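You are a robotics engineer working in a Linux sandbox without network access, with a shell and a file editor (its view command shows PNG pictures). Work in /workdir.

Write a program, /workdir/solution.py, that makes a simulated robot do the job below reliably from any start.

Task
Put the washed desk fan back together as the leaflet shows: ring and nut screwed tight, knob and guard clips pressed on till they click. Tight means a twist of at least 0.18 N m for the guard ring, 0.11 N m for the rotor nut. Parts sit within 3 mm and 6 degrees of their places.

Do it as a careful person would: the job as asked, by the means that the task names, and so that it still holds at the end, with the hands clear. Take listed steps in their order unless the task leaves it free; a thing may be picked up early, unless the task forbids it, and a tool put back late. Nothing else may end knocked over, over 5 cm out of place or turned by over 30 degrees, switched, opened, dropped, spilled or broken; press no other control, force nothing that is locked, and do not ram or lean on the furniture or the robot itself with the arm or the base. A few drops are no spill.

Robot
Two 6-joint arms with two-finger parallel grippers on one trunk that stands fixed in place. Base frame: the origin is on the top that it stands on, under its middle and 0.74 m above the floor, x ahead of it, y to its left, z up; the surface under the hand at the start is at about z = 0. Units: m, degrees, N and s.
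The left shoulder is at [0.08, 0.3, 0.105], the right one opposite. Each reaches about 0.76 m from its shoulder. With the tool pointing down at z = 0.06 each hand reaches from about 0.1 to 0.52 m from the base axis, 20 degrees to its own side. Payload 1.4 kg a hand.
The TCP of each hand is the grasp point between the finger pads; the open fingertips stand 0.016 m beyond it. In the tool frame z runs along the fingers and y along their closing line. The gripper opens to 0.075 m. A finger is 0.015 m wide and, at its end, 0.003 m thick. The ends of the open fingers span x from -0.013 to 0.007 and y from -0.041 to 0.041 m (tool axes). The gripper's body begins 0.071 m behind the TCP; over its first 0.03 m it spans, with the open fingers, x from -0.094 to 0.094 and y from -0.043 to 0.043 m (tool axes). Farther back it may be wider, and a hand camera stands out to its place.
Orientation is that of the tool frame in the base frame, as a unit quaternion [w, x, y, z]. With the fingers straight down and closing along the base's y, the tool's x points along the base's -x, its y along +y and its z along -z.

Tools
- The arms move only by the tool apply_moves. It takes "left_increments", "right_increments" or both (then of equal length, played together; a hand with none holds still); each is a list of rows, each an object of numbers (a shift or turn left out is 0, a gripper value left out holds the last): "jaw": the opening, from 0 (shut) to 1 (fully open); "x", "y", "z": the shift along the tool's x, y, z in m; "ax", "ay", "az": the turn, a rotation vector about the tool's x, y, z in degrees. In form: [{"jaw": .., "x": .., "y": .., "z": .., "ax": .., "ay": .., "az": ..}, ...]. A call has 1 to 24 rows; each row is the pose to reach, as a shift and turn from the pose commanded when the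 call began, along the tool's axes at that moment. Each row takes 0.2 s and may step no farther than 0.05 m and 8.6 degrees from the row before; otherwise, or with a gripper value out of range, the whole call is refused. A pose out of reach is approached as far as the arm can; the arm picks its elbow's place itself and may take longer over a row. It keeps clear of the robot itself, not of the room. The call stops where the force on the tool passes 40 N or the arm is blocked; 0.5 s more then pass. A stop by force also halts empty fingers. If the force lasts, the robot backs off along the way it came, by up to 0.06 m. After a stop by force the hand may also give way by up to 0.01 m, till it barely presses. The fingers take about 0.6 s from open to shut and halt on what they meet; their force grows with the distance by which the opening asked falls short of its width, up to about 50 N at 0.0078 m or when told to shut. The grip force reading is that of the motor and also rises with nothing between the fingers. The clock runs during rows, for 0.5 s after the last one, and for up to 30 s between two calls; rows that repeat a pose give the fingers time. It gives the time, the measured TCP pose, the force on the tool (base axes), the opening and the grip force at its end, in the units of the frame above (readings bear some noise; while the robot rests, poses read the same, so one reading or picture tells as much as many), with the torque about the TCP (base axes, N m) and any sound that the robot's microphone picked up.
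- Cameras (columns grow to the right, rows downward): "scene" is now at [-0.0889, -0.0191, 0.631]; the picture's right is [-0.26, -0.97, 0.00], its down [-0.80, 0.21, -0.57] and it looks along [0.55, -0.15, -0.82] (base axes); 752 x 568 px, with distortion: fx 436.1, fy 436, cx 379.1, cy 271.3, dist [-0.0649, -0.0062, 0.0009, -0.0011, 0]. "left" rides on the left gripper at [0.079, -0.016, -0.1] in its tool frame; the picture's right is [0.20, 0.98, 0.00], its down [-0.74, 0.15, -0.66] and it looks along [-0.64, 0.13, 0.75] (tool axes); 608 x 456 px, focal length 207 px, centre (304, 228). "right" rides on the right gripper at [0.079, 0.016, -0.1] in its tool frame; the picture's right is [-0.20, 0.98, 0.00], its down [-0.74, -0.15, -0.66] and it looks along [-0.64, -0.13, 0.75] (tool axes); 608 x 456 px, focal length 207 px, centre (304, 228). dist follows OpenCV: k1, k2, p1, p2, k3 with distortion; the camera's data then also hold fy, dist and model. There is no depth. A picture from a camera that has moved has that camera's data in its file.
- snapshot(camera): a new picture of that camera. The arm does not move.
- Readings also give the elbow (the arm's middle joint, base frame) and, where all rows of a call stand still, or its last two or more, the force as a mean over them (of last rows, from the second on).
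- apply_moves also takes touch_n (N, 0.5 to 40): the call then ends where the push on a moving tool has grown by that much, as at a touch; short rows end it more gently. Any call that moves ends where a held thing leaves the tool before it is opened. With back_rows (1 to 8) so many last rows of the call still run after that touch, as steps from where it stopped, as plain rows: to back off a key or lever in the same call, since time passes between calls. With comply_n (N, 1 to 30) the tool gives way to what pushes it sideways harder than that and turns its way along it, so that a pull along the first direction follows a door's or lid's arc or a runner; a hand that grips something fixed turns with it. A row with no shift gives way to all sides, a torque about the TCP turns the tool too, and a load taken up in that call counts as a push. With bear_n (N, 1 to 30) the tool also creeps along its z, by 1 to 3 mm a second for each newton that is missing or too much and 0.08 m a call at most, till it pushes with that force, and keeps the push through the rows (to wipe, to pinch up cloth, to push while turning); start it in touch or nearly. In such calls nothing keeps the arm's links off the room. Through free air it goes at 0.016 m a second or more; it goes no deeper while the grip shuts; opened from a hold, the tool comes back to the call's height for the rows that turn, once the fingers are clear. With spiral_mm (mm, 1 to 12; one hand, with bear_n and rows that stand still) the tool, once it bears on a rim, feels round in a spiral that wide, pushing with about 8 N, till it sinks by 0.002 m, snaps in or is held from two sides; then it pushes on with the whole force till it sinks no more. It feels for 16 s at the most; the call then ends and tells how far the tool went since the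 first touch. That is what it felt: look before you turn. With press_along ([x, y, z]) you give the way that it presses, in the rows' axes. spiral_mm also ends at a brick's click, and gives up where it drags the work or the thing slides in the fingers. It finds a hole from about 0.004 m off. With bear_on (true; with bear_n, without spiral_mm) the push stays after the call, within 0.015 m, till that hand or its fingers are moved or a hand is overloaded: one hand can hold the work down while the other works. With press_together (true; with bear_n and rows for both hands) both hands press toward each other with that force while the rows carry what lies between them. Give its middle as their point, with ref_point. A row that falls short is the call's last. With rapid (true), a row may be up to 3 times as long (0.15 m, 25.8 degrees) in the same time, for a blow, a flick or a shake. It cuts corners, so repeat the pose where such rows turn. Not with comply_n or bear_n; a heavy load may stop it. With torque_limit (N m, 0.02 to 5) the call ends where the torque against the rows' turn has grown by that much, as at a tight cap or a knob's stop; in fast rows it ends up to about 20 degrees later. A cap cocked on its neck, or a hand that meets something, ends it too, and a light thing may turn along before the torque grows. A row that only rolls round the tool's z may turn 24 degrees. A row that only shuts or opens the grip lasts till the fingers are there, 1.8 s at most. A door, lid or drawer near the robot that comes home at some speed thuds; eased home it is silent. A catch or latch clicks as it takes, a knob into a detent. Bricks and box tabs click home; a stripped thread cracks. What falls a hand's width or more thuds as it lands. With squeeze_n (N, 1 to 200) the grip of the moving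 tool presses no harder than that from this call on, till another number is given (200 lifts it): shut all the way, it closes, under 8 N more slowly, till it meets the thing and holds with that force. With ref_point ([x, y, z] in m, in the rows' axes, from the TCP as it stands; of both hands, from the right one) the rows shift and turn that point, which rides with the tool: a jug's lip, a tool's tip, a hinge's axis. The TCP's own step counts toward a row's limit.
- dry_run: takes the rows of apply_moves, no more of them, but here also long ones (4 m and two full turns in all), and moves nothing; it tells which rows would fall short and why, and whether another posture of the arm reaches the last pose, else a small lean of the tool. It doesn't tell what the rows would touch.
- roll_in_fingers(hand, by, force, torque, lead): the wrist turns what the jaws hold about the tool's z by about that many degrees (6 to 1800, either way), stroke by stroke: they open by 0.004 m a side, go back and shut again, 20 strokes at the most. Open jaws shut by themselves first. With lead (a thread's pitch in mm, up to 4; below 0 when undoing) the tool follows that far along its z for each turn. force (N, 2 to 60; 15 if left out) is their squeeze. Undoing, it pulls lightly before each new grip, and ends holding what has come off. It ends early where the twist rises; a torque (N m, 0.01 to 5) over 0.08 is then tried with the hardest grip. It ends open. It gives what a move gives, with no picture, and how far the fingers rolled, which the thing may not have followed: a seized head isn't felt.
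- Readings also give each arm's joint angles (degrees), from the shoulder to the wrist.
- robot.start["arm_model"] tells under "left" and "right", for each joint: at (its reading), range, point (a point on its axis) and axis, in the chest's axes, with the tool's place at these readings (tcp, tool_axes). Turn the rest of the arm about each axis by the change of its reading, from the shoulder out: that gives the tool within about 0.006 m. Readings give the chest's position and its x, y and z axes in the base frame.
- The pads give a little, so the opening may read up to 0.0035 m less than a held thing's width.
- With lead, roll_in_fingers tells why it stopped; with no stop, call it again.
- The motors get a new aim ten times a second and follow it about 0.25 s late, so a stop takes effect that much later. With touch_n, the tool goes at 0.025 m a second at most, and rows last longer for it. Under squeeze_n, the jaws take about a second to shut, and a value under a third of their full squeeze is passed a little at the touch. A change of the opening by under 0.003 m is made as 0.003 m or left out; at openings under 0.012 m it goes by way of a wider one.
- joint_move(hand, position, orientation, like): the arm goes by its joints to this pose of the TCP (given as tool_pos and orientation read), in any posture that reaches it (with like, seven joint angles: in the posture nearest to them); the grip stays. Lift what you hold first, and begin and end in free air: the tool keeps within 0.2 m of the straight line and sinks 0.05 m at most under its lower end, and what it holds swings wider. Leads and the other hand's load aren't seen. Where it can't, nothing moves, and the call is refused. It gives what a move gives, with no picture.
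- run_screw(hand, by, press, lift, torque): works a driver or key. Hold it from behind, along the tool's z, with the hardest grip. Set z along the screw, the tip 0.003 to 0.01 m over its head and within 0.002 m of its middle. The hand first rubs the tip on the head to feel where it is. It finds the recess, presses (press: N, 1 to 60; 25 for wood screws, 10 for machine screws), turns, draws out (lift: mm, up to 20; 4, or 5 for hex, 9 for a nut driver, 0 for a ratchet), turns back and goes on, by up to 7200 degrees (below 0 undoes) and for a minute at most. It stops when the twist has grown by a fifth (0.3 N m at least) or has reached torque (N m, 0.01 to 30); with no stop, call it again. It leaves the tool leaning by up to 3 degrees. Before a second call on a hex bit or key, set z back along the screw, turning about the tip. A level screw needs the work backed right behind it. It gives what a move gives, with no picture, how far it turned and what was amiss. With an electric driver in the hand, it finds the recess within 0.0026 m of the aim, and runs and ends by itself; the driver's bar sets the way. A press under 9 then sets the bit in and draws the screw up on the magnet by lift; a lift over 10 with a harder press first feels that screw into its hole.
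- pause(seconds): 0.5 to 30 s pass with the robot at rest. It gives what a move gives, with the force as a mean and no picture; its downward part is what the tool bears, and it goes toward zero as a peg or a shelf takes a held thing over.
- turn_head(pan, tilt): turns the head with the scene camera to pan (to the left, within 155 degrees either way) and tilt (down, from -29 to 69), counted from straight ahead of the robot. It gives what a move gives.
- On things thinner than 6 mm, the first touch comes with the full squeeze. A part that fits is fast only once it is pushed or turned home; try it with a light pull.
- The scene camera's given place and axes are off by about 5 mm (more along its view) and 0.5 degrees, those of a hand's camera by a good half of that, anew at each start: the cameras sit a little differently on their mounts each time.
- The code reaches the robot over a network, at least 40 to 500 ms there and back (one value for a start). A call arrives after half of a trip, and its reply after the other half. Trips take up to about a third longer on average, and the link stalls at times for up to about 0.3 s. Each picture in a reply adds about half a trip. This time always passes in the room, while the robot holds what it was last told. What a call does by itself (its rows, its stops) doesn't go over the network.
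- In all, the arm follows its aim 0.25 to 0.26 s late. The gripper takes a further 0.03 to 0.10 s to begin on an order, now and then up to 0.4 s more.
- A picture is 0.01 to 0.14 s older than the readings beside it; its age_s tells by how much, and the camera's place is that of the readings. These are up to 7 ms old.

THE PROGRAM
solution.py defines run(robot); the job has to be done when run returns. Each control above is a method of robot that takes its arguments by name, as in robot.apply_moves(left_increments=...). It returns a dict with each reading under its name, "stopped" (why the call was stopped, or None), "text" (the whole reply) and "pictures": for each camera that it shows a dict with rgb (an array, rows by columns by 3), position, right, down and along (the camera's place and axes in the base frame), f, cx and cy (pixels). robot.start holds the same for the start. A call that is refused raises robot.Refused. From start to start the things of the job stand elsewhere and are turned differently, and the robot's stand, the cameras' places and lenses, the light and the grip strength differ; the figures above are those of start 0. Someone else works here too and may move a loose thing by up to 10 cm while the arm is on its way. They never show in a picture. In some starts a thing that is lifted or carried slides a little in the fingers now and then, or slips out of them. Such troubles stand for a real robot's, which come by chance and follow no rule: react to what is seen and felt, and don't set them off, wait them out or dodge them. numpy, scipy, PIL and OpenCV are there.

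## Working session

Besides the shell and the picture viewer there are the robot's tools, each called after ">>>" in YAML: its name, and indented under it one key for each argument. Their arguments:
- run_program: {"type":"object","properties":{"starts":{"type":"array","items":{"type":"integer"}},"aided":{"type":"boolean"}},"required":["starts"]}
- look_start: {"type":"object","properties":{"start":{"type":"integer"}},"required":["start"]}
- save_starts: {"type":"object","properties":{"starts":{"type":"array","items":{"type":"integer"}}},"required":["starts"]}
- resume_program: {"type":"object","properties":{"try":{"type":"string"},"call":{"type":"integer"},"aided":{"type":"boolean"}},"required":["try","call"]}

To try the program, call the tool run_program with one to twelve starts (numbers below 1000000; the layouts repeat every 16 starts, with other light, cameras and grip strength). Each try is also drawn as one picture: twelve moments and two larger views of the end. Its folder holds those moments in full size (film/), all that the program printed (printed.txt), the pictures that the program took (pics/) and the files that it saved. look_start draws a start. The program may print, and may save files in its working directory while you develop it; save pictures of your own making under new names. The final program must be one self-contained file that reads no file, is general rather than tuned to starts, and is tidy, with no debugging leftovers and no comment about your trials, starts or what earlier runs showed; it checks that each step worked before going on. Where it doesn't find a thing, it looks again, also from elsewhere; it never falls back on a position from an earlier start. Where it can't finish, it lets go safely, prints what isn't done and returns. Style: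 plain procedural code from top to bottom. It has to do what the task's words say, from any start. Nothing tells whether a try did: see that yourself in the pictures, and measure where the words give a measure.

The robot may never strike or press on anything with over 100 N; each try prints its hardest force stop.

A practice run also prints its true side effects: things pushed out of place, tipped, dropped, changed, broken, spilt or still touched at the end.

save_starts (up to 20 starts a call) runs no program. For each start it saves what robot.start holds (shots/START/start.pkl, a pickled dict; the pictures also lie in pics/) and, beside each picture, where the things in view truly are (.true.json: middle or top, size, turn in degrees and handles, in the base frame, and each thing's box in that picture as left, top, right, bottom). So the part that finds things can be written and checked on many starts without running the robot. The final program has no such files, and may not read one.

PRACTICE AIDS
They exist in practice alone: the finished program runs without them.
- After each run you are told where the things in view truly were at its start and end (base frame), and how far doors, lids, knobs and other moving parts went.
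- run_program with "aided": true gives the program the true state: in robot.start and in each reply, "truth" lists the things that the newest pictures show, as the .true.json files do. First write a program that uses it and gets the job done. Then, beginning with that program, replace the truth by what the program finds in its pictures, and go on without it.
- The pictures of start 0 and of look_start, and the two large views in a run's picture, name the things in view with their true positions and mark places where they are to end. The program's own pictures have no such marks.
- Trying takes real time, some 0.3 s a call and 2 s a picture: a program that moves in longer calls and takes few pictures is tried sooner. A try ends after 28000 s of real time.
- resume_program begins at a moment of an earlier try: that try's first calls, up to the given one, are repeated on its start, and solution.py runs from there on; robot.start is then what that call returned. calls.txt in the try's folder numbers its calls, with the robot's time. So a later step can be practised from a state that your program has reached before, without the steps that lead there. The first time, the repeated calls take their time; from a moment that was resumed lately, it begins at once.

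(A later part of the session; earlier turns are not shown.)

```bash
cd /workdir; cat src/e_fitting.py src/f_planning.py
```

```text
# ----------------------------------------------------------------- fitting
# A thing is a dict with its kind, its pose and its doubt: how far that pose may be off, along
# and about the base axes. Fitting moves things till their outlines lie on the pictures' edges.

RIGID, STEADY, LOOSE = (1e-6, 1e-6), (0.4 * MM, 0.08 * DEG), (3 * MM, 0.5 * DEG)    # how far a view may sway


def thing(kind, place, across=3 * MM, up=1.5 * MM, lean=0.3 * DEG, turn=2 * DEG):
    return dict(kind=kind, shape=SHAPES[kind], pose=place, doubt=np.array([across, across, up, lean, lean, turn]))


def colour_share(rgb, colour):
    """From 0 to 1, how much these pixels look like the colour."""
    r, g, b = np.moveaxis(np.log(np.asarray(rgb, np.float32) + 6), -1, 0)
    if colour == 'green':
        value = (np.minimum(g - r, g - b) - 0.05) / 0.08
    elif colour == 'orange':
        value = (r - g - 0.42) / 0.2
    else:
        value = np.minimum((r - g + 0.04) / 0.06, (0.33 - r + g) / 0.1)
    return np.clip(value + 0.5, 0, 1)


def blockers(view, things):
    """The solids that may hide something in this view, each with its pose."""
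    found = [(t['pose'], s) for t in things for s in t['shape']['solids']]
    for hand, (q, slack, opening) in view['arms'].items():
        if (hand, 'solids') not in view:
            view[hand, 'solids'] = gripper_solids(opening)
        own = view['pose'] @ inv(ARM[hand]['camera'] @ ARM[hand]['mount'])
        tool = own if hand == view['name'] else true_tool(hand, q, slack)
        found += [(tool, s) for s in view[hand, 'solids']]
    return found


def unhidden(eye, points, solids, own):
    """Whether each point is seen from the eye. Own names the solid whose outline it is part of."""
    seen = np.ones(len(points), bool)
    length = np.linalg.norm(points - eye, axis=1)
    ways = (points - eye) / length[:, None]
    for place, s in solids:
        centre = apply(place, s['centre']) - eye
        near = np.flatnonzero(seen & (centre @ centre - (ways @ centre) ** 2 < s['radius'] ** 2) & (own != id(s)))
        normals = s['planes'][:, :3] @ place[:3, :3].T
        rate = ways[near] @ normals.T
        cross = -(normals @ (eye - place[:3, 3]) + s['planes'][:, 3]) / np.where(np.abs(rate) < 1e-9, 1e-9, rate)
        enter, leave = np.where(rate < 0, cross, 0).max(1), np.where(rate < 0, 9, cross).min(1)
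        seen[near] = np.minimum(leave, length[near]) - enter < np.where(leave > length[near] - MM, 1.2 * MM, 0.)
    return seen


def outline_of(view, place, s, spacing):
    """Points and tangents round a solid's silhouette."""
    local = apply(inv(view['pose']) @ place, s['points'])
    if local[:, 2].min() < 0.005:
        return np.zeros((0, 2, 3))
    flat = local[:, :2] / local[:, 2:] * view['f']
    order = cv2.convexHull(flat.astype(np.float32), returnPoints=False).ravel()
    order = np.append(order, order[0])
    way = np.append(0, np.cumsum(np.linalg.norm(np.diff(flat[order], axis=0), axis=1) + 1e-9))
    stops = np.linspace(0, way[-1], int(np.clip(way[-1] / spacing, 12, 240)), endpoint=False)
    k = np.searchsorted(way, stops, 'right') - 1
    a, b = s['points'][order[k]], s['points'][order[k + 1]]
    points = a + (b - a) * ((stops - way[k]) / np.diff(way)[k])[:, None]
    return np.stack([points, (b - a) / np.linalg.norm(b - a, axis=1)[:, None]], 1)


def traces(view, item, solids, spacing=2.5):
    """The visible points of a thing's outlines, edges and wires, with their normals in the picture."""
    form, place, eye = item['shape'], item['pose'], view['pose'][:3, 3]
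    to_eye = apply(inv(place), eye) - form['edges'][:, 0]
    facing = np.einsum('nkj,nj->nk', form['edges'][:, 2:], to_eye / np.linalg.norm(to_eye, axis=1)[:, None]).max(1) > 0.05
    groups = [('edge', 0, form['edges'][facing, :2]), ('wire', 0, form['wires'])]
    groups += [(s['colour'], id(s), outline_of(view, place, s, spacing)) for s in form['solids'] if s['colour']]
    rows = np.vstack([g[2] for g in groups])
    sort, own = (np.repeat([g[k] for g in groups], [len(g[2]) for g in groups]) for k in (0, 1))
    points = apply(place, rows[:, 0])
    pixels = project(view, points)
    along = project(view, points + 1e-4 * rows[:, 1] @ place[:3, :3].T) - pixels
    along /= np.linalg.norm(along, axis=1)[:, None] + 1e-12
    depth = apply(inv(view['pose']), points)[:, 2]
    keep = inside(view, pixels, 3) & (depth > 0.02)
    keep[keep] = unhidden(eye, points[keep], solids, own[keep])
    last = len(keep) - 1 - np.unique(np.round(pixels[::-1] / 1.5) @ [1, 4096], return_index=True)[1]
    keep &= np.isin(np.arange(len(keep)), last) | (own != 0)
    return dict(local=rows[keep, 0], points=points[keep], pixels=pixels[keep], sort=sort[keep], own=own[keep],
                normals=along[keep, ::-1] * [1, -1], scale=view['f'][0] / depth[keep])


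def find_edges(view, trace, span):
    """For each traced point: how far along its normal the picture's edge lies, and how clear it is."""
    if 'smooth' not in view:
        view['smooth'] = cv2.GaussianBlur(view['rgb'].astype(np.float32), (0, 0), 0.6)
    steps = np.arange(-span - 4, span + 4.1, 0.5)
    line = trace['pixels'][:, None] + steps[:, None] * trace['normals'][:, None]
    sideways = trace['normals'][:, None, ::-1] * [1, -1]
    profile = sum(sample(view['smooth'], line + k * sideways) for k in (-1, 0, 1)) / 3
    shifted = lambda k: profile[:, 8 + k:len(steps) - 8 + k]
    level = np.sqrt(shifted(0).mean(2) + 25)
    strength = np.linalg.norm(shifted(1) - shifted(-1), axis=2) / level
    for colour in ('green', 'orange', 'cream'):
        rows = trace['sort'] == colour
        within, beyond = colour_share(shifted(-4)[rows], colour), colour_share(shifted(4)[rows], colour)
        strength[rows] *= (0.15 + 0.85 * within) * (1 - 0.4 * beyond * (colour != 'cream'))
    for k, rows in ((3, trace['scale'] < 1000), (5, trace['scale'] >= 1000)):
        rows = rows & (trace['sort'] == 'wire')
        ridge = (2 * shifted(0) - shifted(k) - shifted(-k))[rows].mean(2)
        strength[rows] = np.maximum(ridge - 0.3 * np.abs(shifted(k) - shifted(-k))[rows].mean(2), 0) / level[rows]
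    steps, before, here, after = steps[9:-9], strength[:, :-2], strength[:, 1:-1], strength[:, 2:]
    merit = np.sqrt(here) * ((here >= before) & (here > after)) * np.exp(-0.5 * (steps / (0.6 * span)) ** 2)
    rows, best = np.arange(len(merit)), merit.argmax(1)
    before, here, after = before[rows, best], here[rows, best], after[rows, best]
    offset = steps[best] + np.clip(0.25 * (after - before) / np.maximum(2 * here - before - after, 1e-6), -0.25, 0.25)
    return offset, np.clip((here - 0.25) / 0.9, 0, 1) * (merit[rows, best] > 0)


def firmness(item):
    """The inverse of the covariance that the doubt stands for."""
    axes = np.kron(np.eye(2), item.get('axes', np.eye(3)))
    return axes @ np.diag(item['doubt'] ** -2.) @ axes.T


def fit(views, things, others=(), spans=(3, 2.2, 1.5, 1, 0.7), sways=None):
    """Refines the things' poses, and a little the views'. Each thing is told how well it fits and how sure it is.

    Bright things look a little larger than they are, so in each view each outline may swell or shrink."""
    views = [dict(view, doubt=np.repeat(sway, 3), axes=np.eye(3)) for view, sway in zip(views, sways or [STEADY] * len(views))]
    movers = list(things) + views
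    first = [m['pose'] for m in movers]
    swell = np.zeros(len(things) * len(views))
    prior = block_diag(*map(firmness, movers), np.eye(len(swell)) / 0.4 ** 2)
    for span in spans:
        rows, misses, weights, owners = [np.zeros((0, len(prior)))], [[]], [[]], [[]]
        for v, view in enumerate(views):
            solids = blockers(view, list(things) + list(others))
            for k, item in enumerate(things):
                trace = traces(view, item, solids)
                points = trace['points']
                if len(points) < 4:
                    continue
                pixels = round(np.clip(span * MM * np.median(trace['scale']), 2 + (span > 2), 12))
                offset, clarity = find_edges(view, trace, pixels)
                slope = np.stack([((project(view, points + e) - trace['pixels']) * trace['normals']).sum(1)
                                  for e in 1e-5 * np.eye(3)], 1) / 1e-5
                j = np.zeros((len(points), len(prior)))
                for m, sign in ((k, 1), (len(things) + v, -1)):
                    j[:, 6 * m:6 * m + 6] = sign * np.c_[slope, np.cross(points - movers[m]['pose'][:3, 3], slope)]
                outer = j[:, 6 * len(movers) + v * len(things) + k] = trace['own'] != 0
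                rows, misses = rows + [j / pixels], misses + [(offset - outer * swell[v * len(things) + k]) / pixels]
                weights, owners = weights + [clarity], owners + [np.full(len(points), k)]
        j, miss, clarity, owner = (np.concatenate(a) for a in (rows, misses, weights, owners))
        drift = np.concatenate([gap(a, m['pose']) for a, m in zip(first, movers)] + [swell])
        step = np.zeros(len(prior))
        for width in (0.6, 0.4, 0.3, 0.3):
            weight = 5 * clarity / (1 + ((miss - j @ step) / width) ** 2) ** 2
            spread = np.linalg.inv(j.T * weight @ j + prior)
            step = spread @ (j.T * weight @ miss - prior @ drift)
        for k, mover in enumerate(movers):
            mover['pose'] = nudged(mover['pose'], step[6 * k:6 * k + 6])
        swell += step[6 * len(movers):]
    hit = (np.abs(miss - j @ step) < 0.4) * np.minimum(1, 3 * clarity)
    for k, item in enumerate(things):
        item.update(fits=hit[owner == k].sum() / max(20, (owner == k).sum()), seen=int((owner == k).sum()),
                    spread=spread[6 * k:6 * k + 6, :6 * len(things)])
    return views


def edge_field(view, blur):
    """Per pixel, how surely an edge runs there and which way: the structure tensor, normalised."""
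    if ('field', blur) not in view:
        image = np.sqrt(cv2.GaussianBlur(view['rgb'].astype(np.float32), (0, 0), 0.7) + 15)
        gx, gy = (cv2.Sobel(image, cv2.CV_32F, *d) / 8 for d in ((1, 0), (0, 1)))
        parts = np.stack([(gx * gx - gy * gy).sum(2), 2 * (gx * gy).sum(2), (gx * gx + gy * gy).sum(2)], 2)
        parts = parts[..., :2] / (parts[..., 2:] + 0.3 ** 2)
        view['field', blur] = cv2.GaussianBlur(parts, (0, 0), blur)
    return view['field', blur]


def scores(view, item, steps, blur, others=()):
    """How well the thing's traces lie on edges of the picture after each of these steps."""
    trace = traces(view, item, blockers(view, [item, *others]))
    pick = np.unique(np.linspace(0, len(trace['points']) - 1, 300).astype(int))[:len(trace['points'])]
    if len(pick) < 8:
        return np.zeros(len(steps))
    arms, (nx, ny) = trace['points'][pick] - item['pose'][:3, 3], trace['normals'][pick].T
    pixels = project(view, trace['points'][pick] + steps[:, None, :3] + np.cross(steps[:, None, 3:], arms))
    field = sample(edge_field(view, blur), pixels) * inside(view, pixels)[..., None]
    return (field[..., 0] * (nx * nx - ny * ny) + field[..., 1] * 2 * nx * ny).mean(1)


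def search(views, item, others=()):
    """Moves the thing to the place within its doubt where it lies best on the pictures' edges."""
    draws = np.random.default_rng(0).standard_normal((600, 6)) * item['doubt']
    draws[0] = 0
    for size, blur in ((1., 3.), (0.4, 1.5), (0.15, 1.)):
        merit = sum(scores(view, item, draws * size, blur, others) for view in views)
        item['pose'] = nudged(item['pose'], size * draws[merit.argmax()])
    return item


# ---------------------------------------------------------------- planning
# The arms and their loads are balls; what stands on the table is upright posts.

FINGER_BALLS = np.array([(3, 1.5, 13, 3), (-3, 1.5, 13, 3), (2, 3, 5, 4.5), (-9, 3, 5, 4.5), (1, 4, -5, 6), (-10, 4, -5, 6),
                         (-21, 4, -5, 6), (-1, 6, -20, 9), (-16, 6, -20, 9), (-30, 6, -21, 9), (-4, 9, -42, 13),
                         (-25, 9, -42, 13), (-47, 9, -42, 13)]) * MM
PALM_BALLS = np.array([*[(x, y, -80, 24) for x in (-10, -45, -80) for y in (-28, 0, 28)], (-44, 0, -115, 42),
                       (25, 0, -105, 18), (55, 0, -108, 18), (-75, 0, -170, 45)]) * MM
MAST = np.array([0, 0, 0.05, 0.7])


def posts_of(things):
    rows = [MAST]
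    for item in things:
        posts = item['shape']['posts']
        tops = apply(item['pose'], posts[:, [0, 1, 3]])
        grown = posts[:, 2] + (0.008 if lean_of(item['pose']) > 0.5 else 0)
        rows += list(np.c_[tops[:, :2], grown, np.maximum(tops[:, 2], item['pose'][2, 3] + posts[:, 2] * math.sin(lean_of(item['pose'])))])
    return np.array(rows)


def hand_balls(hand, opening):
    finger = FINGER_BALLS + [0, opening / 2, 0, 0]
    return np.vstack([finger, finger * [1, -1, 1, 1], PALM_BALLS, [*ARM[hand]['camera'][:3, 3] + [0.006, 0, -0.005], 0.02]])


def load_balls(hand):
    load = ARM[hand]['load']
    if load is None:
        return np.zeros((0, 4))
    form = load['shape']
    points = np.vstack([form['edges'][::5, 0]] + [s['points'][::3] for s in form['solids']])
    points = points[::1 + len(points) // 90]
    return np.c_[apply(load['grip'], points), np.full(len(points), 2 * MM)]


def arm_balls(hand, q, carried):
    """The balls of an arm at these angles; carried are those that ride with the tool."""
    tool, points, _ = chain(hand, link_angles(hand, q))
    links = np.vstack([np.linspace(points[2], points[3], 5), np.linspace(points[1], points[2], 4)[1:3]])
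    balls = np.vstack([np.c_[apply(tool, carried[:, :3]), carried[:, 3]], np.c_[links, np.full(len(links), 0.045)]])
    balls[:, :3] = apply(footing(hand), balls[:, :3])
    return balls


def surroundings(hand, ignore=()):
    """Posts, the other arm's balls, and the x behind which the leaflet leans."""
    other = HANDS[hand == 'left']
    held = [ARM[h]['load'] for h in HANDS]
    posts = posts_of([t for t in WORLD if not any(t is u for u in (*ignore, *held))])
    carried = np.vstack([hand_balls(other, finger_gap(other)), load_balls(other)])
    return posts, arm_balls(other, ARM[other]['q'], carried), NOW.get('back', 0.5)


def clearance(balls, posts, others, back, floor=0.):
    across = np.linalg.norm(balls[:, None, :2] - posts[:, :2], axis=2) - posts[:, 2]
    above = balls[:, None, 2] - posts[:, 3]
    to_posts = (np.hypot(np.maximum(across, 0), np.maximum(above, 0)) + np.minimum(np.maximum(across, above), 0)).min(1)
    to_arm = (np.linalg.norm(balls[:, None, :3] - others[:, :3], axis=2) - others[:, 3]).min(1) - 0.01
    to_back = (back - balls[:, 0]) * 0.91 + balls[:, 2] * 0.42
    return float((np.minimum.reduce([to_posts, to_arm, to_back, balls[:, 2] - floor]) - balls[:, 3]).min())


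def posture(hand, point, heading, tilt, offset=(0, 0, 0)):
    """Motor angles with this offset from the TCP at the point; the fingers lean farther out if they must."""
    for extra in range(0, 60, 3):
        axes = hand_axes(heading, tilt + extra * DEG)
        q = motor_angles(hand, pose(point - axes @ np.array(offset, float), axes))
        if margin(hand, q) > 3 * DEG:
            return q
    return None


def ways_out(hand, q):
    """Postures above this one, from which the arm may swing."""
    tool = true_tool(hand, q)
    place, side = tool[:3, 3], bearing(hand, tool[:3, 3])
    heading, tilt = math.atan2(-tool[0, 1], tool[1, 1]), math.atan2(tool[2, 0] * -1, -tool[2, 2])
    found = [q]
    for height in (0.12, 0.18, 0.24, 0.3, 0.36):
        if height > place[2] + 0.02:
            found.append(posture(hand, np.append(place[:2], height), side + wrap(heading - side) * (1 if height < 0.2 else 0.5), tilt))
    for height in (0.2, 0.28, 0.36):
        found.append(posture(hand, around(hand, side, min(0.22, reach(hand, place)), height), side, 0.3))
    return [q for q in found if q is not None]


def route(hand, goal):
    """Corners of a path to these motor angles that keeps clear of everything, or None."""
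    start, room = ARM[hand]['q'], surroundings(hand)
    carried = np.vstack([hand_balls(hand, finger_gap(hand)), load_balls(hand)])
    free = lambda q: clearance(arm_balls(hand, q, carried), *room, floor=0.011)
    at_start, at_goal = free(start), free(goal)
    nodes = [ways_out(hand, start), ways_out(hand, goal)]
    length = lambda a, b: norm((a - b) * [0.4, 0.45, 0.35, 0.2, 0.15, 0.06])
    known = {}

    def passable(a, b, wide):
        key = a.tobytes(), b.tobytes(), wide
        if key not in known:
            steps = np.linspace(a, b, 2 + int(length(a, b) / 0.012))[1:]
            known[key] = all(free(q) > min(wide, at_start - 0.003 + 0.2 * length(q, start), at_goal - 0.003 + 0.2 * length(q, goal))
                             for q in steps[np.argsort(np.arange(len(steps)) % 4, kind='stable')])
        return known[key]

    ways = [[start, a, b, goal] for a in nodes[0] for b in nodes[1]]
    ways += [[start, a, c, d, b, goal] for a in nodes[0][1:3] for c in nodes[0][-3:] for d in nodes[1][-3:] for b in nodes[1][1:3]]
    ways.sort(key=lambda way: sum(map(length, way, way[1:])))
    for wide in (0.025, 0.012):
        for way in ways:
            legs = [(a, b) for a, b in zip(way, way[1:]) if a is not b]
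            if all(passable(a, b, wide) for a, b in legs):
                return [start] + [b for _, b in legs]
    return None


def travel(hand, goal, jaw=None):
    corners = route(hand, goal) if goal is not None else None
    return corners is not None and drive(hand, paced(hand, corners, 0.025 if ARM[hand]['load'] else 0.035), jaw, learn=True)


def park(hand):
    side = (1 if hand == 'left' else -1) * 60 * DEG
    return travel(hand, posture(hand, around(hand, side, 0.2, 0.26), side, 0.5))
```

```bash
cd /workdir; cat src/g_handling.py src/h_survey.py
```

```text
# ---------------------------------------------------------------- handling

PINCH = np.array([0, 0, 0.010])    # the middle of the fingertips' pads, in the tool frame
GRIPS = {    # how far from the axis the part is taken, how low the fingertips go, its width there, the opening for it
    'body': (0, 110, 26, 50), 'knob': (0, 3.5, 26, 42), 'rear guard': (87.7, 35, 6.5, 24), 'ring': (0, 2.5, 43.4, 60),
    'rotor': (0, 21.5, 36, 52), 'nut': (0, 3.5, 28, 44), 'front guard': (0, 35.5, 44, 62), 'clip': (0, 3, 14.2, 28)}


def part(kind):
    return next((t for t in WORLD if t['kind'] == kind), None)


def others_of(*things):
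    return [t for t in WORLD if not any(t is u for u in things)]


def other_hand(hand):
    return HANDS[hand == 'left']


def grip_on(kind, heading, tilt):
    """The tool's pose in the part's frame. An off-centre grip closes along the radius."""
    radius, lowest = np.array(GRIPS[kind][:2]) * MM
    axes = hand_axes(heading, tilt)
    height = lowest + 6 * MM * (math.cos(tilt) + abs(math.sin(tilt)))
    return pose(radius * axes[:, 1] + UP * height - axes @ PINCH, axes)


def ease(hand, tool, lift, room, balls, floor=-1.):
    """How easily the hand works at this pose and above it; below zero, not at all."""
    low = motor_angles(hand, tool)
    if margin(hand, low) < 2 * DEG:
        return -1.
    high = motor_angles(hand, raised(tool, lift), low)
    if margin(hand, high) < 2 * DEG:
        return -1.
    free = min(clearance(arm_balls(hand, q, balls), *room, floor=floor) for q in (low, high))
    return min(free / 0.012, margin(hand, low) / (10 * DEG), margin(hand, high) / (6 * DEG), 1.)


def watch_point(hand, point, first_eye, size=0.008, postures=()):
    """Brings this hand's camera to see what lies round the point, across the line of sight of the first eye.

    It leaves room for these postures of the other arm."""
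    other, camera = other_hand(hand), ARM[hand]['camera']
    solids = [(t['pose'], s) for t in others_of(ARM[other]['load']) for s in t['shape']['solids'] if s['radius'] > 0.02]
    solids += [(tool_now(other), s) for s in gripper_solids(finger_gap(other))]
    own = [(np.eye(4), s) for s in gripper_solids(finger_gap(hand))]
    (posts, worker, back), balls = surroundings(hand), hand_balls(hand, finger_gap(hand))
    room = posts, np.vstack([worker] + [arm_balls(other, q, hand_balls(other, FULL_GAP)) for q in postures]), back
    sights = point + size * np.vstack([np.eye(3), -np.eye(3)])
    first = math.atan2(*(point - first_eye)[1::-1])
    draws = np.random.default_rng(0).uniform([-1.3, 0.1, 0.17, -0.8, 0.], [1.3, 0.9, 0.4, 0.8, 1.3], (2500, 5))
    draws[:, 0] += bearing(hand, point)
    costs = 4 * draws[:, 2] - np.abs(np.sin(draws[:, 0] - first)) + 0.7 * np.abs(draws[:, 1] - 0.35) + 0.15 * np.abs(draws[:, 3])
    found = []
    for cost, (azimuth, elevation, distance, aside, tilt) in zip(np.sort(costs), draws[np.argsort(costs)]):
        eye = point - distance * rot(UP * azimuth) @ [math.cos(elevation), 0, -math.sin(elevation)]
        axes = hand_axes(azimuth + aside, tilt)
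        tool = pose(eye - axes @ camera[:3, 3], axes)
        local = apply(inv(tool @ camera), point)
        if np.any(np.abs(local[:2]) > local[2] * np.array([1., 0.75])):
            continue
        if clearance(np.c_[apply(tool, balls[:, :3]), balls[:, 3]], *room, floor=0.011) < 0.025:
            continue
        if not unhidden(camera[:3, 3], apply(inv(tool), point + 2.5 * (sights - point)), own, np.zeros(6)).all():
            continue
        q = motor_angles(hand, tool)
        if margin(hand, q) > 3 * DEG and clearance(arm_balls(hand, q, balls), *room, floor=0.011) > 0.025:
            found.append((cost - 1.5 * unhidden(eye, sights, solids, np.zeros(6)).mean(), len(found), q))
        if len(found) == 25:
            break
    return any(travel(hand, q) for _, _, q in sorted(found)[:4])


def pushing(hand, force, point, twist=0.):
    """The force and torque at the TCP for a downward push at this point of the room."""
    return np.concatenate([-force * UP, np.cross(point - tool_now(hand)[:3, 3], -force * UP) + twist * UP])


# ------------------------------------------------------------------ survey
# A part is found where dots inside it show its colours and dots round it show table or tray.

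TRAY_FLOOR = 0.005
TONES = dict(wood=(0, 0), tray=(-0.23, 0.35), green=(-0.39, 0.17), orange=(0.24, -0.15), cream=(-0.125, 0.19),
             cloth=(0, 0.6))    # log red and log blue over green, beyond those of the table's wood
TABLE = np.array([(x, y, 0) for x in np.arange(0.08, 0.62, 0.003) for y in np.arange(-0.78, 0.78, 0.003)])


def dots(radius, z, count=8, angles=None):
    angles = np.arange(count) * 2 * math.pi / count if angles is None else np.radians(np.add.outer([0, 90, 180, 270], angles)).ravel()
    return at_height(np.c_[np.cos(angles), np.sin(angles)] * radius, z)


def base_dots(inset, z):
    outline = base_outline(inset)
    corner = outline[(outline @ circle(1, count=12).T).argmax(0)]
    return at_height(np.vstack([corner, (corner + np.roll(corner, 1, 0)) / 2]), z)


LOOKS = {
    'body': [('green', dots(28, 18)), ('green', base_dots(8, 18)), ('green', dots(30, 100)), ('floor', base_dots(-14, 10))],
    'front guard': [('green', dots(16, 46)), ('cream', dots(88, 4, 20)), ('cream', dots(107, 3, angles=[43, 47])),
                    ('floor', dots(102, 3, angles=[0, 25, 65]))],
    'rear guard': [('cream', dots(88, 45, 16)), ('cream', np.vstack([dots(22, 3, 4), dots(31, 3, angles=[45])])),
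                   ('cream', dots(101, 46, angles=[43, 47])), ('floor', np.vstack([dots(102, 45, angles=[0, 25, 65]), dots(7, 2, 4)]))],
    'rotor': [('green', dots(12, 28)), ('green', np.vstack([dots(60, 8, angles=[-10, 10, 30]), dots(35, 10, angles=[5])])),
              ('floor', np.vstack([dots(64, 8, angles=[55]), dots(90, 8, 12)]))],
    'ring': [('orange', dots(17.5, 9, 10)), ('floor', dots(32, 6, 12))],
    'nut': [('orange', np.vstack([dots(10, 12), dots(3, 12, 3)])), ('floor', dots(26, 10, 12))],
    'knob': [('cream', np.vstack([dots(8.5, 14), dots(3, 14, 3)])), ('floor', dots(23, 8, 12))],
    'clip': [('green', dots(4, 9, 6)), ('floor', dots(16, 7, 10))]}


def read_map(view, image, points):
    """The image's values where these points of the room are seen; nought where they are not."""
    local = apply(inv(view['pose']), np.reshape(points, (-1, 3)))
    pixels = to_pixels(view, local)
    seen = inside(view, pixels) & (local[:, 2] > 0.03)
    columns, rows = np.round(pixels * seen[:, None]).astype(int).T
    return (image[rows, columns].T * seen).T.reshape(np.shape(points)[:-1] + image.shape[2:])


def colour_maps(view):
    """How much each pixel looks like each of the tones."""
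    log = np.log(cv2.GaussianBlur(view['rgb'].astype(np.float32), (0, 0), 0.7) + 6)
    tone = np.stack([log[..., 0] - log[..., 1], log[..., 2] - log[..., 1], log[..., 1]], -1)
    table = read_map(view, tone, TABLE[::23])
    table = table[(table[:, 0] > 0.08) & (table[:, 1] < -0.2)]
    tone -= np.median(table, 0) if len(table) > 30 else np.array([0.19, -0.3, 5.], np.float32)
    near = np.stack([-((tone[..., :2] - np.float32(t)) ** 2).sum(2) / (2 * 0.06 ** 2) for t in TONES.values()])
    near = np.exp(near - near.max(0))
    maps = dict(zip(TONES, near / near.sum(0)))
    maps['cream'] *= np.clip((tone[..., 2] + 0.1) / 0.2, 0, 1)
    maps['floor'] = maps['wood'] + maps['tray']
    return maps


def blank_out(view, place, solids):
    """Makes the view's colour maps silent on what these solids cover."""
    for points in solids:
        local = apply(inv(view['pose']) @ place, points)
        if local[:, 2].max() > 0.02:
            hull = cv2.convexHull(np.int32(np.clip(to_pixels(view, np.maximum(local, [-9, -9, 0.02])), -9000, 9000)))
            covered = cv2.dilate(cv2.fillConvexPoly(np.zeros(view['rgb'].shape[:2], np.uint8), hull, 1), np.ones((3, 3)))
            for image in view['maps'].values():
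                image[covered > 0] = 0


def claim(views, item):
    solids = [s['points'] for s in item['shape']['solids']]
    wired = np.vstack([item['shape']['edges'][:, 0], item['shape']['wires'][:, 0]])
    for view in views:
        blank_out(view, item['pose'], solids + ([wired] if len(item['shape']['wires']) else []))


def likeness(views, groups, places, yaw=0.):
    """How well the dots agree with the views, for a part at each of these places: from -1 to 1."""
    total, weight = 0., 0.3
    for view in views:
        maps, votes = view['maps'], []
        for colour, points in groups:
            against = maps[groups[0][0] if colour == 'floor' else 'floor']
            votes.append(read_map(view, maps[colour] - against, places[:, None] + points @ rot(UP * yaw).T))
        heard = np.min([np.abs(v).mean(1) for v in votes], 0)
        total, weight = total + heard * np.mean([v.mean(1) for v in votes], 0), weight + heard
    return total / weight


def floor_under(views, place, radius):
    tray, wood = (sum(read_map(v, v['maps'][tone], place * [1, 1, 0] + dots(radius / MM, 2, 16)).sum() for v in views)
                  for tone in ('tray', 'wood'))
    return TRAY_FLOOR * (tray > wood)


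def spot_part(views, kind):
    """The likeliest place of a part of this kind, as a thing, and how likely it is."""
    groups, folds = LOOKS[kind], SHAPES[kind]['folds']
    places = TABLE + UP * (0. if kind == 'body' else 0.003)
    shows = sum(read_map(v, cv2.blur(v['maps'][groups[0][0]], (3, 3)), places + groups[0][1][0]) for v in views)
    places = places[shows > 0.15]
    if not len(places):
        return None, 0.
    if folds:
        places = places[np.argsort(-likeness(views, groups[:1], places))[:1500 if kind == 'body' else 400]]
    yaws = np.arange(0, 360 / folds, 6 if folds == 4 else 10) * DEG if folds else [0.]
    merits = np.array([likeness(views, groups, places, yaw) for yaw in yaws])
    turn, best = np.unravel_index(merits.argmax(), merits.shape)
    radius = min(0.05, SHAPES[kind]['posts'][:, 2].max() + 0.004)
    height = 0. if kind == 'body' else TRAY_FLOOR if folds else floor_under(views, places[best], radius)
    return thing(kind, upright([*places[best, :2], height], yaws[turn])), float(merits.max())
```

```bash
cd /workdir; cat dev/devlib.py dev/exp.py
```

```text
# development glue: loads src/*.py into one namespace and logs all calls
import glob, pickle, time, os, sys
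for _f in sorted(glob.glob('/workdir/src/*.py')):
    exec(compile(open(_f).read(), _f, 'exec'), globals())
np.set_printoptions(precision=2, suppress=True, linewidth=170)
LOG = []
class Logged:
    def __init__(s, robot): s._r = robot; s.start = robot.start; s.Refused = robot.Refused; LOG.clear(); LOG.append(('start', robot.start, None))
    def __getattr__(s, n):
        def f(**kw):
            r = getattr(s._r, n)(**kw); LOG.append((n, r, kw)); return r
        return f
def begin(robot):
    NOW['robot'] = Logged(robot)
    for h in HANDS: set_up_arm(h, robot.start)
    take_readings(robot.start)
def save(): pickle.dump(LOG, open('log.pkl', 'wb'))
def truth(name, r=None):
    if r is None: r = [x[1] for x in LOG if 'truth' in x[1]][-1]
    return [x for x in r['truth'] if x['name'] == name]
def replay(run):
    """Views of a logged run, by call number."""
    L = pickle.load(open(f'/workdir/runs/{run}/log.pkl', 'rb')); V = {}
    for h in HANDS: set_up_arm(h, L[0][1])
    STAND.update(pose=np.eye(4),head=np.eye(4))
    for i, (n, r, kw) in enumerate(L):
        if 'left_tool_pos' in r: take_readings(r)
        if n == 'snapshot': V[i] = make_view(kw['camera'], r['pictures'][kw['camera']]); V[i]['i'] = i
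    return L, V
NAMES={'desk fan body':'body','rear guard':'rear guard','fan rotor':'rotor','front guard':'front guard','speed knob':'knob','guard ring':'ring','rotor nut':'nut','guard clip':'clip'}
def true_pose(t):
    y=t['yaw']*DEG; p=np.array(t['centre']); p[2]=t['foot_top_z'][0]
    if t['name']=='desk fan body': y-=math.pi/2; p[:2]-=0.034*np.array([math.cos(y),math.sin(y)])
    return upright(p,y)
BASE_CALLS=[0]; SHOTS=[]
def ncall(): return BASE_CALLS[0]+len(LOG)-1
def checkpoint(name):
    pickle.dump((ARM,STAND,WORLD,{k:v for k,v in NOW.items() if k!='robot'},ncall()),open('ck_%s.pkl'%name,'wb'))
    print('CK',name,'call',ncall(),'t=%.1f'%NOW['reply']['clock'])
def restore(robot,run,name):
    a,h,w,n,c=pickle.load(open(f'/workdir/runs/{run}/ck_{name}.pkl','rb'))
    ARM.update(a); STAND.update(h); WORLD[:]=w; NOW.update(n); BASE_CALLS[0]=c
    for t in WORLD:
        t['shape']=SHAPES[t['kind']]
        if t['kind']=='body':
            for kind,rel in NOW.get('seated',[]): t['shape']=joined(t['shape'],SHAPES[kind],rel)
    if robot is not None: NOW['robot']=Logged(robot)
_look=look
def look(name):
    v=_look(name); v['i']=ncall(); SHOTS.append({k:x for k,x in v.items()}); return v
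def save():
    pickle.dump([(n,{k:v for k,v in r.items() if k!='pictures'},kw) for n,r,kw in LOG], open('log.pkl','wb'))
    pickle.dump((ARM,STAND,SHOTS,DRAWN),open('shots.pkl','wb'))
DRAWN=[]
def show(view,things,others=(),tag=''):
    DRAWN.append(({k:v for k,v in view.items() if isinstance(k,str) and k not in('smooth','marks','looks','matches')},[dict(t) for t in things],[dict(t) for t in others],tag))
def ps(t): return '(%.1f %.1f %.1f | %.1f %.1f %.1f)'%(*t[:3,3]*1000,-t[1,2]/DEG,t[0,2]/DEG,yaw_of(t)/DEG)
def tell(*kinds):
    r=call('snapshot',camera='scene')
    print('  truth:','; '.join('%s %s tilt %s'%(NAMES[t['name']],ps(true_pose(t)),t.get('tilt')) for t in r.get('truth',[]) if NAMES.get(t['name']) in kinds))
def lag(h): return (ARM[h]['aim']-ARM[h]['q']-ARM[h]['sag'])/DEG
def sound():
    t=NOW['reply']['text']; return ' '.join(l for l in t.replace('. ','.\n').split('\n') if any(k in l.lower() for k in('sound','click','thud','crack','stop','reach','left the','hear')))
def calib_all():
    views=[]
    for h in HANDS:
        p=tool_now(h)[:3,3]; q=posture(h,around(h,bearing(h,p),min(reach(h,p),0.42),0.25),bearing(h,p),0.3)
        drive(h,paced(h,[ARM[h]['q'],q],0.035))
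    for h, s in (('left', -1), ('right', 1)):
        for az, r, z, yaw, tilt in ((0, .28, .27, 0, 30), (0, .42, .26, 35, 35), (-10, .33, .32, 45, 50), (20, .45, .30, 0, 55), (20, .30, .25, -45, 35), (40, .42, .27, -40, 40), (40, .27, .31, -10, 45), (10, .25, .26, 25, 25),(-75,.2,.26,0,30)):
            q=posture(h, around(h, s * az * DEG, r, z), s*(az+yaw) * DEG, tilt * DEG)
            drive(h,paced(h,[ARM[h]['q'],q],0.035),learn=True)
            if az>-70: views.append(look(h))
    for pan in (35, -35, 0):
        call('turn_head', pan=pan, tilt=58); views.append(look('scene'))
    n=calibrate(views); print(n.astype(int))
    T=[]
    for x in LOG[-6:]:
        for t in x[1].get('truth', []):
            if t['name'] in NAMES and not any(u['name']==t['name'] and norm(np.array(u['centre'])-t['centre'])<0.005 for u in T): T.append(t)
    WORLD[:]=[thing(NAMES[t['name']],true_pose(t),across=5*MM,up=3*MM) for t in T]
    big=[]
    for t in WORLD:
        if t['kind'] in ('body','rear guard','front guard'):
            c=apply(t['pose'],[0,0,0.03])
            use=[v for v,k in zip(views,n) if k>40 and inside(v,project(v,c),30) and apply(inv(v['pose']),c)[2]>0.05]
            use=sorted(use,key=lambda v:norm(c-v['pose'][:3,3])/v['f'][0])[:6]
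            it=thing(t['kind'],t['pose'],6*MM,5*MM,1.5*DEG,3*DEG); search(use[:3],it); fit(use,[it],sways=[(0.2*MM,0.03*DEG)]*len(use)); big.append((it,t))
    STAND['pose']=pose((0,0,0),rot(np.cross(np.mean([it['pose'][:3,2] for it,t in big],0),UP)))
    dz=[t['pose'][2,3]-apply(STAND['pose'],it['pose'][:3,3])[2] for it,t in big]; STAND['pose'][2,3]=np.mean(dz)
    print('stand',ps(STAND['pose']),np.array(dz)*1e3,[gap(t['pose'],STAND['pose']@it['pose'])[:2]*1e3 for it,t in big])
    NOW['back']=max(0.5,max(p[0]+p[2] for p in posts_of(WORLD))+0.015)
    SHOTS.clear()
def refit(views,items,tag='',across=4*MM,up=3*MM,lean=0.5*DEG,turn=3*DEG,srch=True):
    for t in items:
        t['doubt']=np.array([across,across,up,lean,lean,turn])
        if srch: search(views,t,others_of(t))
    vs=fit(views,items,others_of(*items))
    for v in vs: show(v,items,others_of(*items),tag)
    print(' fit',tag,'d%d'%(len(DRAWN)-1),'; '.join('%s %s f%.2f n%d'%(t['kind'],ps(t['pose']),t['fits'],t['seen']) for t in items))
    return vs
def wrench(h):
    return np.linalg.solve(jacobian(h,ARM[h]['q']).T,(ARM[h]['aim']-ARM[h]['q']-ARM[h]['sag'])*STIFF)
from devlib import *
def examine(h, item, hd=None, tag='look', **kw):
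    top = apply(item['pose'], [0, 0, item['shape']['posts'][:, 3].max() * 0.7]); big = item['shape']['posts'][:, 2].max() > 0.05
    hd = bearing(h, top) if hd is None else hd; V = []
    for yaw in (-0.7 * np.sign(wrap(hd - bearing(h, top)) + 1e-3), 0.):
        if travel(h, posture(h, top, hd + yaw, 0.25, (0.025, 0, 0.12) if big else (0.005, 0, 0.085))): V.append(look(h))
    return refit(V, [item], tag, **{'up': 0.7 * MM, 'lean': 0.2 * DEG, **kw})
def choose(h, item, seats, lift, tilts=range(0, 40, 4), want=10):
    kind = item['kind']; balls = hand_balls(h, GRIPS[kind][3] * MM); room = surroundings(h, [item]); room2 = surroundings(h, [item, part('body')] if kind in ('ring', 'rotor', 'nut', 'body') else [item]); best = []
    folds = item['shape']['folds']
    for tilt in tilts:
        for hd in range(0, 360, 10):
            if kind == 'rear guard' and abs(wrap(hd, 90)) > 20: continue
            G = grip_on(kind, hd * DEG, tilt * DEG); T = item['pose'] @ G
            rel = wrap(hd * DEG + yaw_of(item['pose']) - bearing(h, T[:3, 3]))
            if abs(rel) > 100 * DEG: continue
            e1 = ease(h, T, 0.04, room, balls)
            if e1 <= 0: continue
            for seat in seats:
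                if folds: turns = [k * 2 * math.pi / folds for k in range(folds)]
                else: turns = [bearing(h, seat[:3, 3]) - yaw_of(seat) - hd * DEG + a * DEG for a in (0, -25, 25, -50, 50, -75, 75)]
                for a in turns:
                    S = seat @ upright((0, 0, 0), a); T2 = S @ G; rel2 = wrap(hd * DEG + yaw_of(S) - bearing(h, T2[:3, 3]))
                    if abs(rel2) > 100 * DEG: continue
                    e2 = ease(h, T2, lift, room2, balls)
                    best.append((min(e1, e2) + 0.1 * (e1 + e2) - 0.05 * abs(rel) - 0.05 * abs(rel2) - 0.004 * abs(tilt - want), len(best), hd, tilt, G, S, rel, rel2, e1, e2))
                    if e2 >= 1 and not folds: break
    b = max(best); print(' choose', kind, 'score %.2f tilt %d rel %.0f %.0f ease %.2f %.2f' % (b[0], b[3], b[6] / DEG, b[7] / DEG, b[8], b[9]))
    return b[4], b[5]
def heading_of(T): return math.atan2(-T[0, 1], T[1, 1])
def take(h, item, G, squeeze=None):
    set_jaw(h, GRIPS[item['kind']][3] * MM)
    T = item['pose'] @ G
    ok = travel(h, motor_angles(h, raised(T, 0.035 if item['kind'] != 'body' else 0.05)))
    before = yaw_of(item['pose'])
    refit([look(h)], [item], 'above', across=2 * MM, up=0.5 * MM, srch=False)
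    if item['fits'] < 0.3:
        park(h); r = call('snapshot', camera='scene')
        item['pose'] = min((true_pose(t) for t in r['truth'] if NAMES.get(t['name']) == item['kind']), key=lambda p: norm(gap(p, item['pose'])[:3])); return False
    T = item['pose'] @ G
    ok = ok, glide(h, raised(T, 0.003)), settle(h, T, PINCH, across=0.8 * MM, up=0.8 * MM)
    g = set_jaw(h, 0, squeeze); T = tool_now(h)
    item['grip'] = inv(T) @ item['pose']; ARM[h]['load'] = item
    print(' take', ok, 'gap %.1f' % (g * 1e3), NOW['reply'][h + '_grip_force'], 'grip err', gap(inv(G), item['grip'])[:3] * 1e3); return True
def carried(h):
    item = ARM[h]['load']; item['pose'] = tool_now(h) @ item['grip']; return item
def measure(h, tag, obs=True, across=2 * MM):
    item = carried(h); b = part('body'); V = [look(h)] + ([look(other_hand(h))] if obs else [])
    item['axes'] = tool_now(h)[:3, :3]; item['doubt'] = np.array([across, 0.5 * MM, across, 0.7 * DEG, 2 * DEG, 0.7 * DEG]); b['doubt'] = np.array([3 * MM, 3 * MM, 2 * MM, 0.3 * DEG, 0.3 * DEG, 1 * DEG])
    if item['shape']['folds']: item['doubt'] = np.array([across, across, across, 2 * DEG, 2 * DEG, 2 * DEG])
    vs = fit(V, [item, b], others_of(item, b), spans=(4, 3, 2.2, 1.5, 1, 0.7), sways=[RIGID, LOOSE]); del item['axes']
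    for v in vs: show(v, [item, b], others_of(item, b), tag)
    old = item['grip']; item['grip'] = inv(tool_now(h)) @ item['pose']
    print(' meas', tag, 'd%d' % (len(DRAWN) - 1), 'rel', ps(inv(b['pose']) @ item['pose']), 'f %.2f %.2f n %d' % (item['fits'], b['fits'], item['seen']), 'dgrip', gap(old, item['grip'])[:3] * 1e3, 'sd', np.sqrt(np.diag(item['spread'])[:3]) * 1e3, 'sway', [np.round(gap(a['pose'], c['pose'])[:3] * 1e3, 1) for a, c in zip(V[1:], vs[1:])])
    return inv(b['pose']) @ item['pose']
def goal_for(h, rel, want):
    """tool pose that takes the held part from rel to want (both in the body's frame)"""
    item = ARM[h]['load']; b = part('body')['pose']; T = tool_now(h); P = T @ item['grip']
    step = gap(b @ rel, b @ want)
    if not item['shape']['folds']: step[3:] = np.cross((b @ rel)[:3, 2], UP)
    return nudged(P, step) @ inv(item['grip'])
def press(h, f, n=4, f0=0):
    item = carried(h); q = ARM[h]['q']; P = item['pose'][:3, 3]
    ok = drive(h, [q] * (n + 1), pushes=[pushing(h, f0 + (f - f0) * min(1, (k + 1) / n), P) for k in range(n + 1)])
    return ok
def pos(h): return carried(h)['pose'][:3, 3] * 1e3
def attach(item, rel):
    b = part('body'); b['shape'] = joined(b['shape'], item['shape'], rel); WORLD[:] = others_of(item); NOW.setdefault('seated', []).append((item['kind'], rel))

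def move_body(h, spot):
    b = part('body'); examine(h, b)
    G, S = choose(h, b, [spot], 0.02, want=16)
    take(h, b, G)
    F = np.array([0, 0, 8, 0, 0, 0]); T = tool_now(h)
    for goal in (raised(T, 0.02), raised(S @ G, 0.02)):
        P = paced(h, line(h, goal), 0.012); drive(h, P, pushes=[F] * len(P))
    P = paced(h, line(h, raised(S @ G, -0.002)), 0.005); drive(h, P, pushes=[F * (1 - k / (len(P) - 1)) for k in range(len(P))])
    carried(h); set_jaw(h, 0.05); ARM[h]['load'] = None; glide(h, raised(tool_now(h), 0.065))
    b['pose'] = upright([*b['pose'][:2, 3], 0], yaw_of(b['pose']))
    examine(h, b); tell('body'); park(h)
def eye(h): return apply(tool_now(h), ARM[h]['camera'][:3, 3])
def let_go(h, lift=0.05):
    item = carried(h); set_jaw(h, GRIPS[item['kind']][3] * MM); ARM[h]['load'] = None; glide(h, raised(tool_now(h), lift))

def bring(h, item, want, entry, lift=0.015, tilts=range(0, 40, 4), tilt=10, size=0.008, swing=(0,)):
    b = part('body'); park(other_hand(h))
    for _ in range(3):
        examine(h, item)
        G, S = choose(h, item, [b['pose'] @ want], entry - want[2, 3] + lift + 0.005, tilts, tilt)
        if take(h, item, G): break
    want = inv(b['pose']) @ S
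    glide(h, raised(tool_now(h), 0.04))
    top = raised(S, entry - want[2, 3])
    ok = travel(h, motor_angles(h, raised(top @ inv(item['grip']), lift)))
    Q = [motor_angles(h, spun(S @ G, S[:3, 3], a * DEG)) for a in swing]
    print(ok, watch_point(other_hand(h), top[:3, 3], eye(h), size, [q for q in Q if q is not None]))
    return want
def align(h, want, entry, off=(0, 0), hover=0.005, n=2):
    item = ARM[h]['load']; W = pose([want[0, 3] + off[0] * MM, want[1, 3] + off[1] * MM, entry], want[:3, :3])
    for i in range(n):
        rel = measure(h, 'hover'); k = len(LOG); settle(h, goal_for(h, rel, W), item['grip'][:3, 3], across=0.55 * MM, up=2 * MM, turn=1.5 * DEG, hover=hover, tries=4)
def relpos(h): return (inv(part('body')['pose']) @ carried(h)['pose'])[:3, 3] * 1e3
def taps(h, want, entry, offs, depth=0.012):
    item = ARM[h]['load']
    for off in offs:
        W = pose([want[0, 3] + off[0] * MM, want[1, 3] + off[1] * MM, entry], want[:3, :3]); k = len(LOG)
        settle(h, goal_for(h, inv(part('body')['pose']) @ carried(h)['pose'], W), item['grip'][:3, 3], across=0.55 * MM, up=2 * MM, turn=1.5 * DEG, hover=0.005, tries=4); k = len(LOG) - k
        quiet(measure, h, 'tap')
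        p = relpos(h); way = inv(part('body')['pose'])[:3, :3] @ dip_way(h, item['grip'][:3, 3])[0]; at = p + way * (p[2] - entry * 1e3) - want[:3, 3] * 1e3
        q0 = ARM[h]['q']; dip(h, item['grip'][:3, 3], depth + p[2] * MM - entry); p = relpos(h)
        print('off', off, k, 'at', at[:2], '->', p[:2] - want[:2, 3] * 1e3, 'z %.1f' % p[2], 'yaw %.1f' % (yaw_of(item['pose'] @ np.eye(4)) / DEG - yaw_of(part('body')['pose']) / DEG), NOW['reply'][h + '_ft_force'], sound())
        drive(h, paced(h, [ARM[h]['q'], q0], 0.005))
def quiet(f, *a, **k):
    import io, contextlib
    with contextlib.redirect_stdout(io.StringIO()): return f(*a, **k)

def twist(h): return -NOW['reply'][h + '_wrist_torque'][2]
def spun(T, centre, a, dz=0.): return raised(upright(centre, a) @ pose(-np.array(centre)) @ T, dz)
def turn(h, centre, angle, dz=0., push=4., stride=0.03, T=None, f0=None):
    T = tool_now(h) if T is None else T; C = [ARM[h]['q']]; n = math.ceil(abs(angle) / (8 * DEG))
    for k in range(1, n + 1):
        C.append(motor_angles(h, spun(T, centre, angle * k / n, dz * k / n), C[-1]))
        if margin(h, C[-1]) < 0.5 * DEG: print('turn limited at', k, n); C.pop(); break
    P = paced(h, C, stride)
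    F = [np.r_[-push * UP, np.cross(centre - true_tool(h, q)[:3, 3], -push * UP)] for q in P]
    return drive(h, P, pushes=F)
def ranges(h, kind, place, tilts=range(8, 40, 4)):
    room, balls = surroundings(h, [ARM[h]['load']] + [t for t in WORLD if t['kind'] == kind]), hand_balls(h, GRIPS[kind][3] * MM)[8:]
    balls = balls[balls[:, 2] < -0.015]
    out = []
    for tilt in tilts:
        ok = [a for a in range(-120, 121, 5) if ease(h, pose(place[:3, 3]) @ grip_on(kind, bearing(h, place[:3, 3]) + a * DEG, tilt * DEG), 0.002, room, balls) > 0.35]
        out.append((tilt, min(ok, default=0), max(ok, default=0), len(ok) * 5 - 5))
    print(out)
def tr(*name):
    r=call('snapshot',camera='scene'); return ' '.join('%s z%.1f yaw %.0f'%(NAMES[t['name']],t['foot_top_z'][0]*1e3,t['yaw']) for t in r['truth'] if NAMES.get(t['name']) in name)
```

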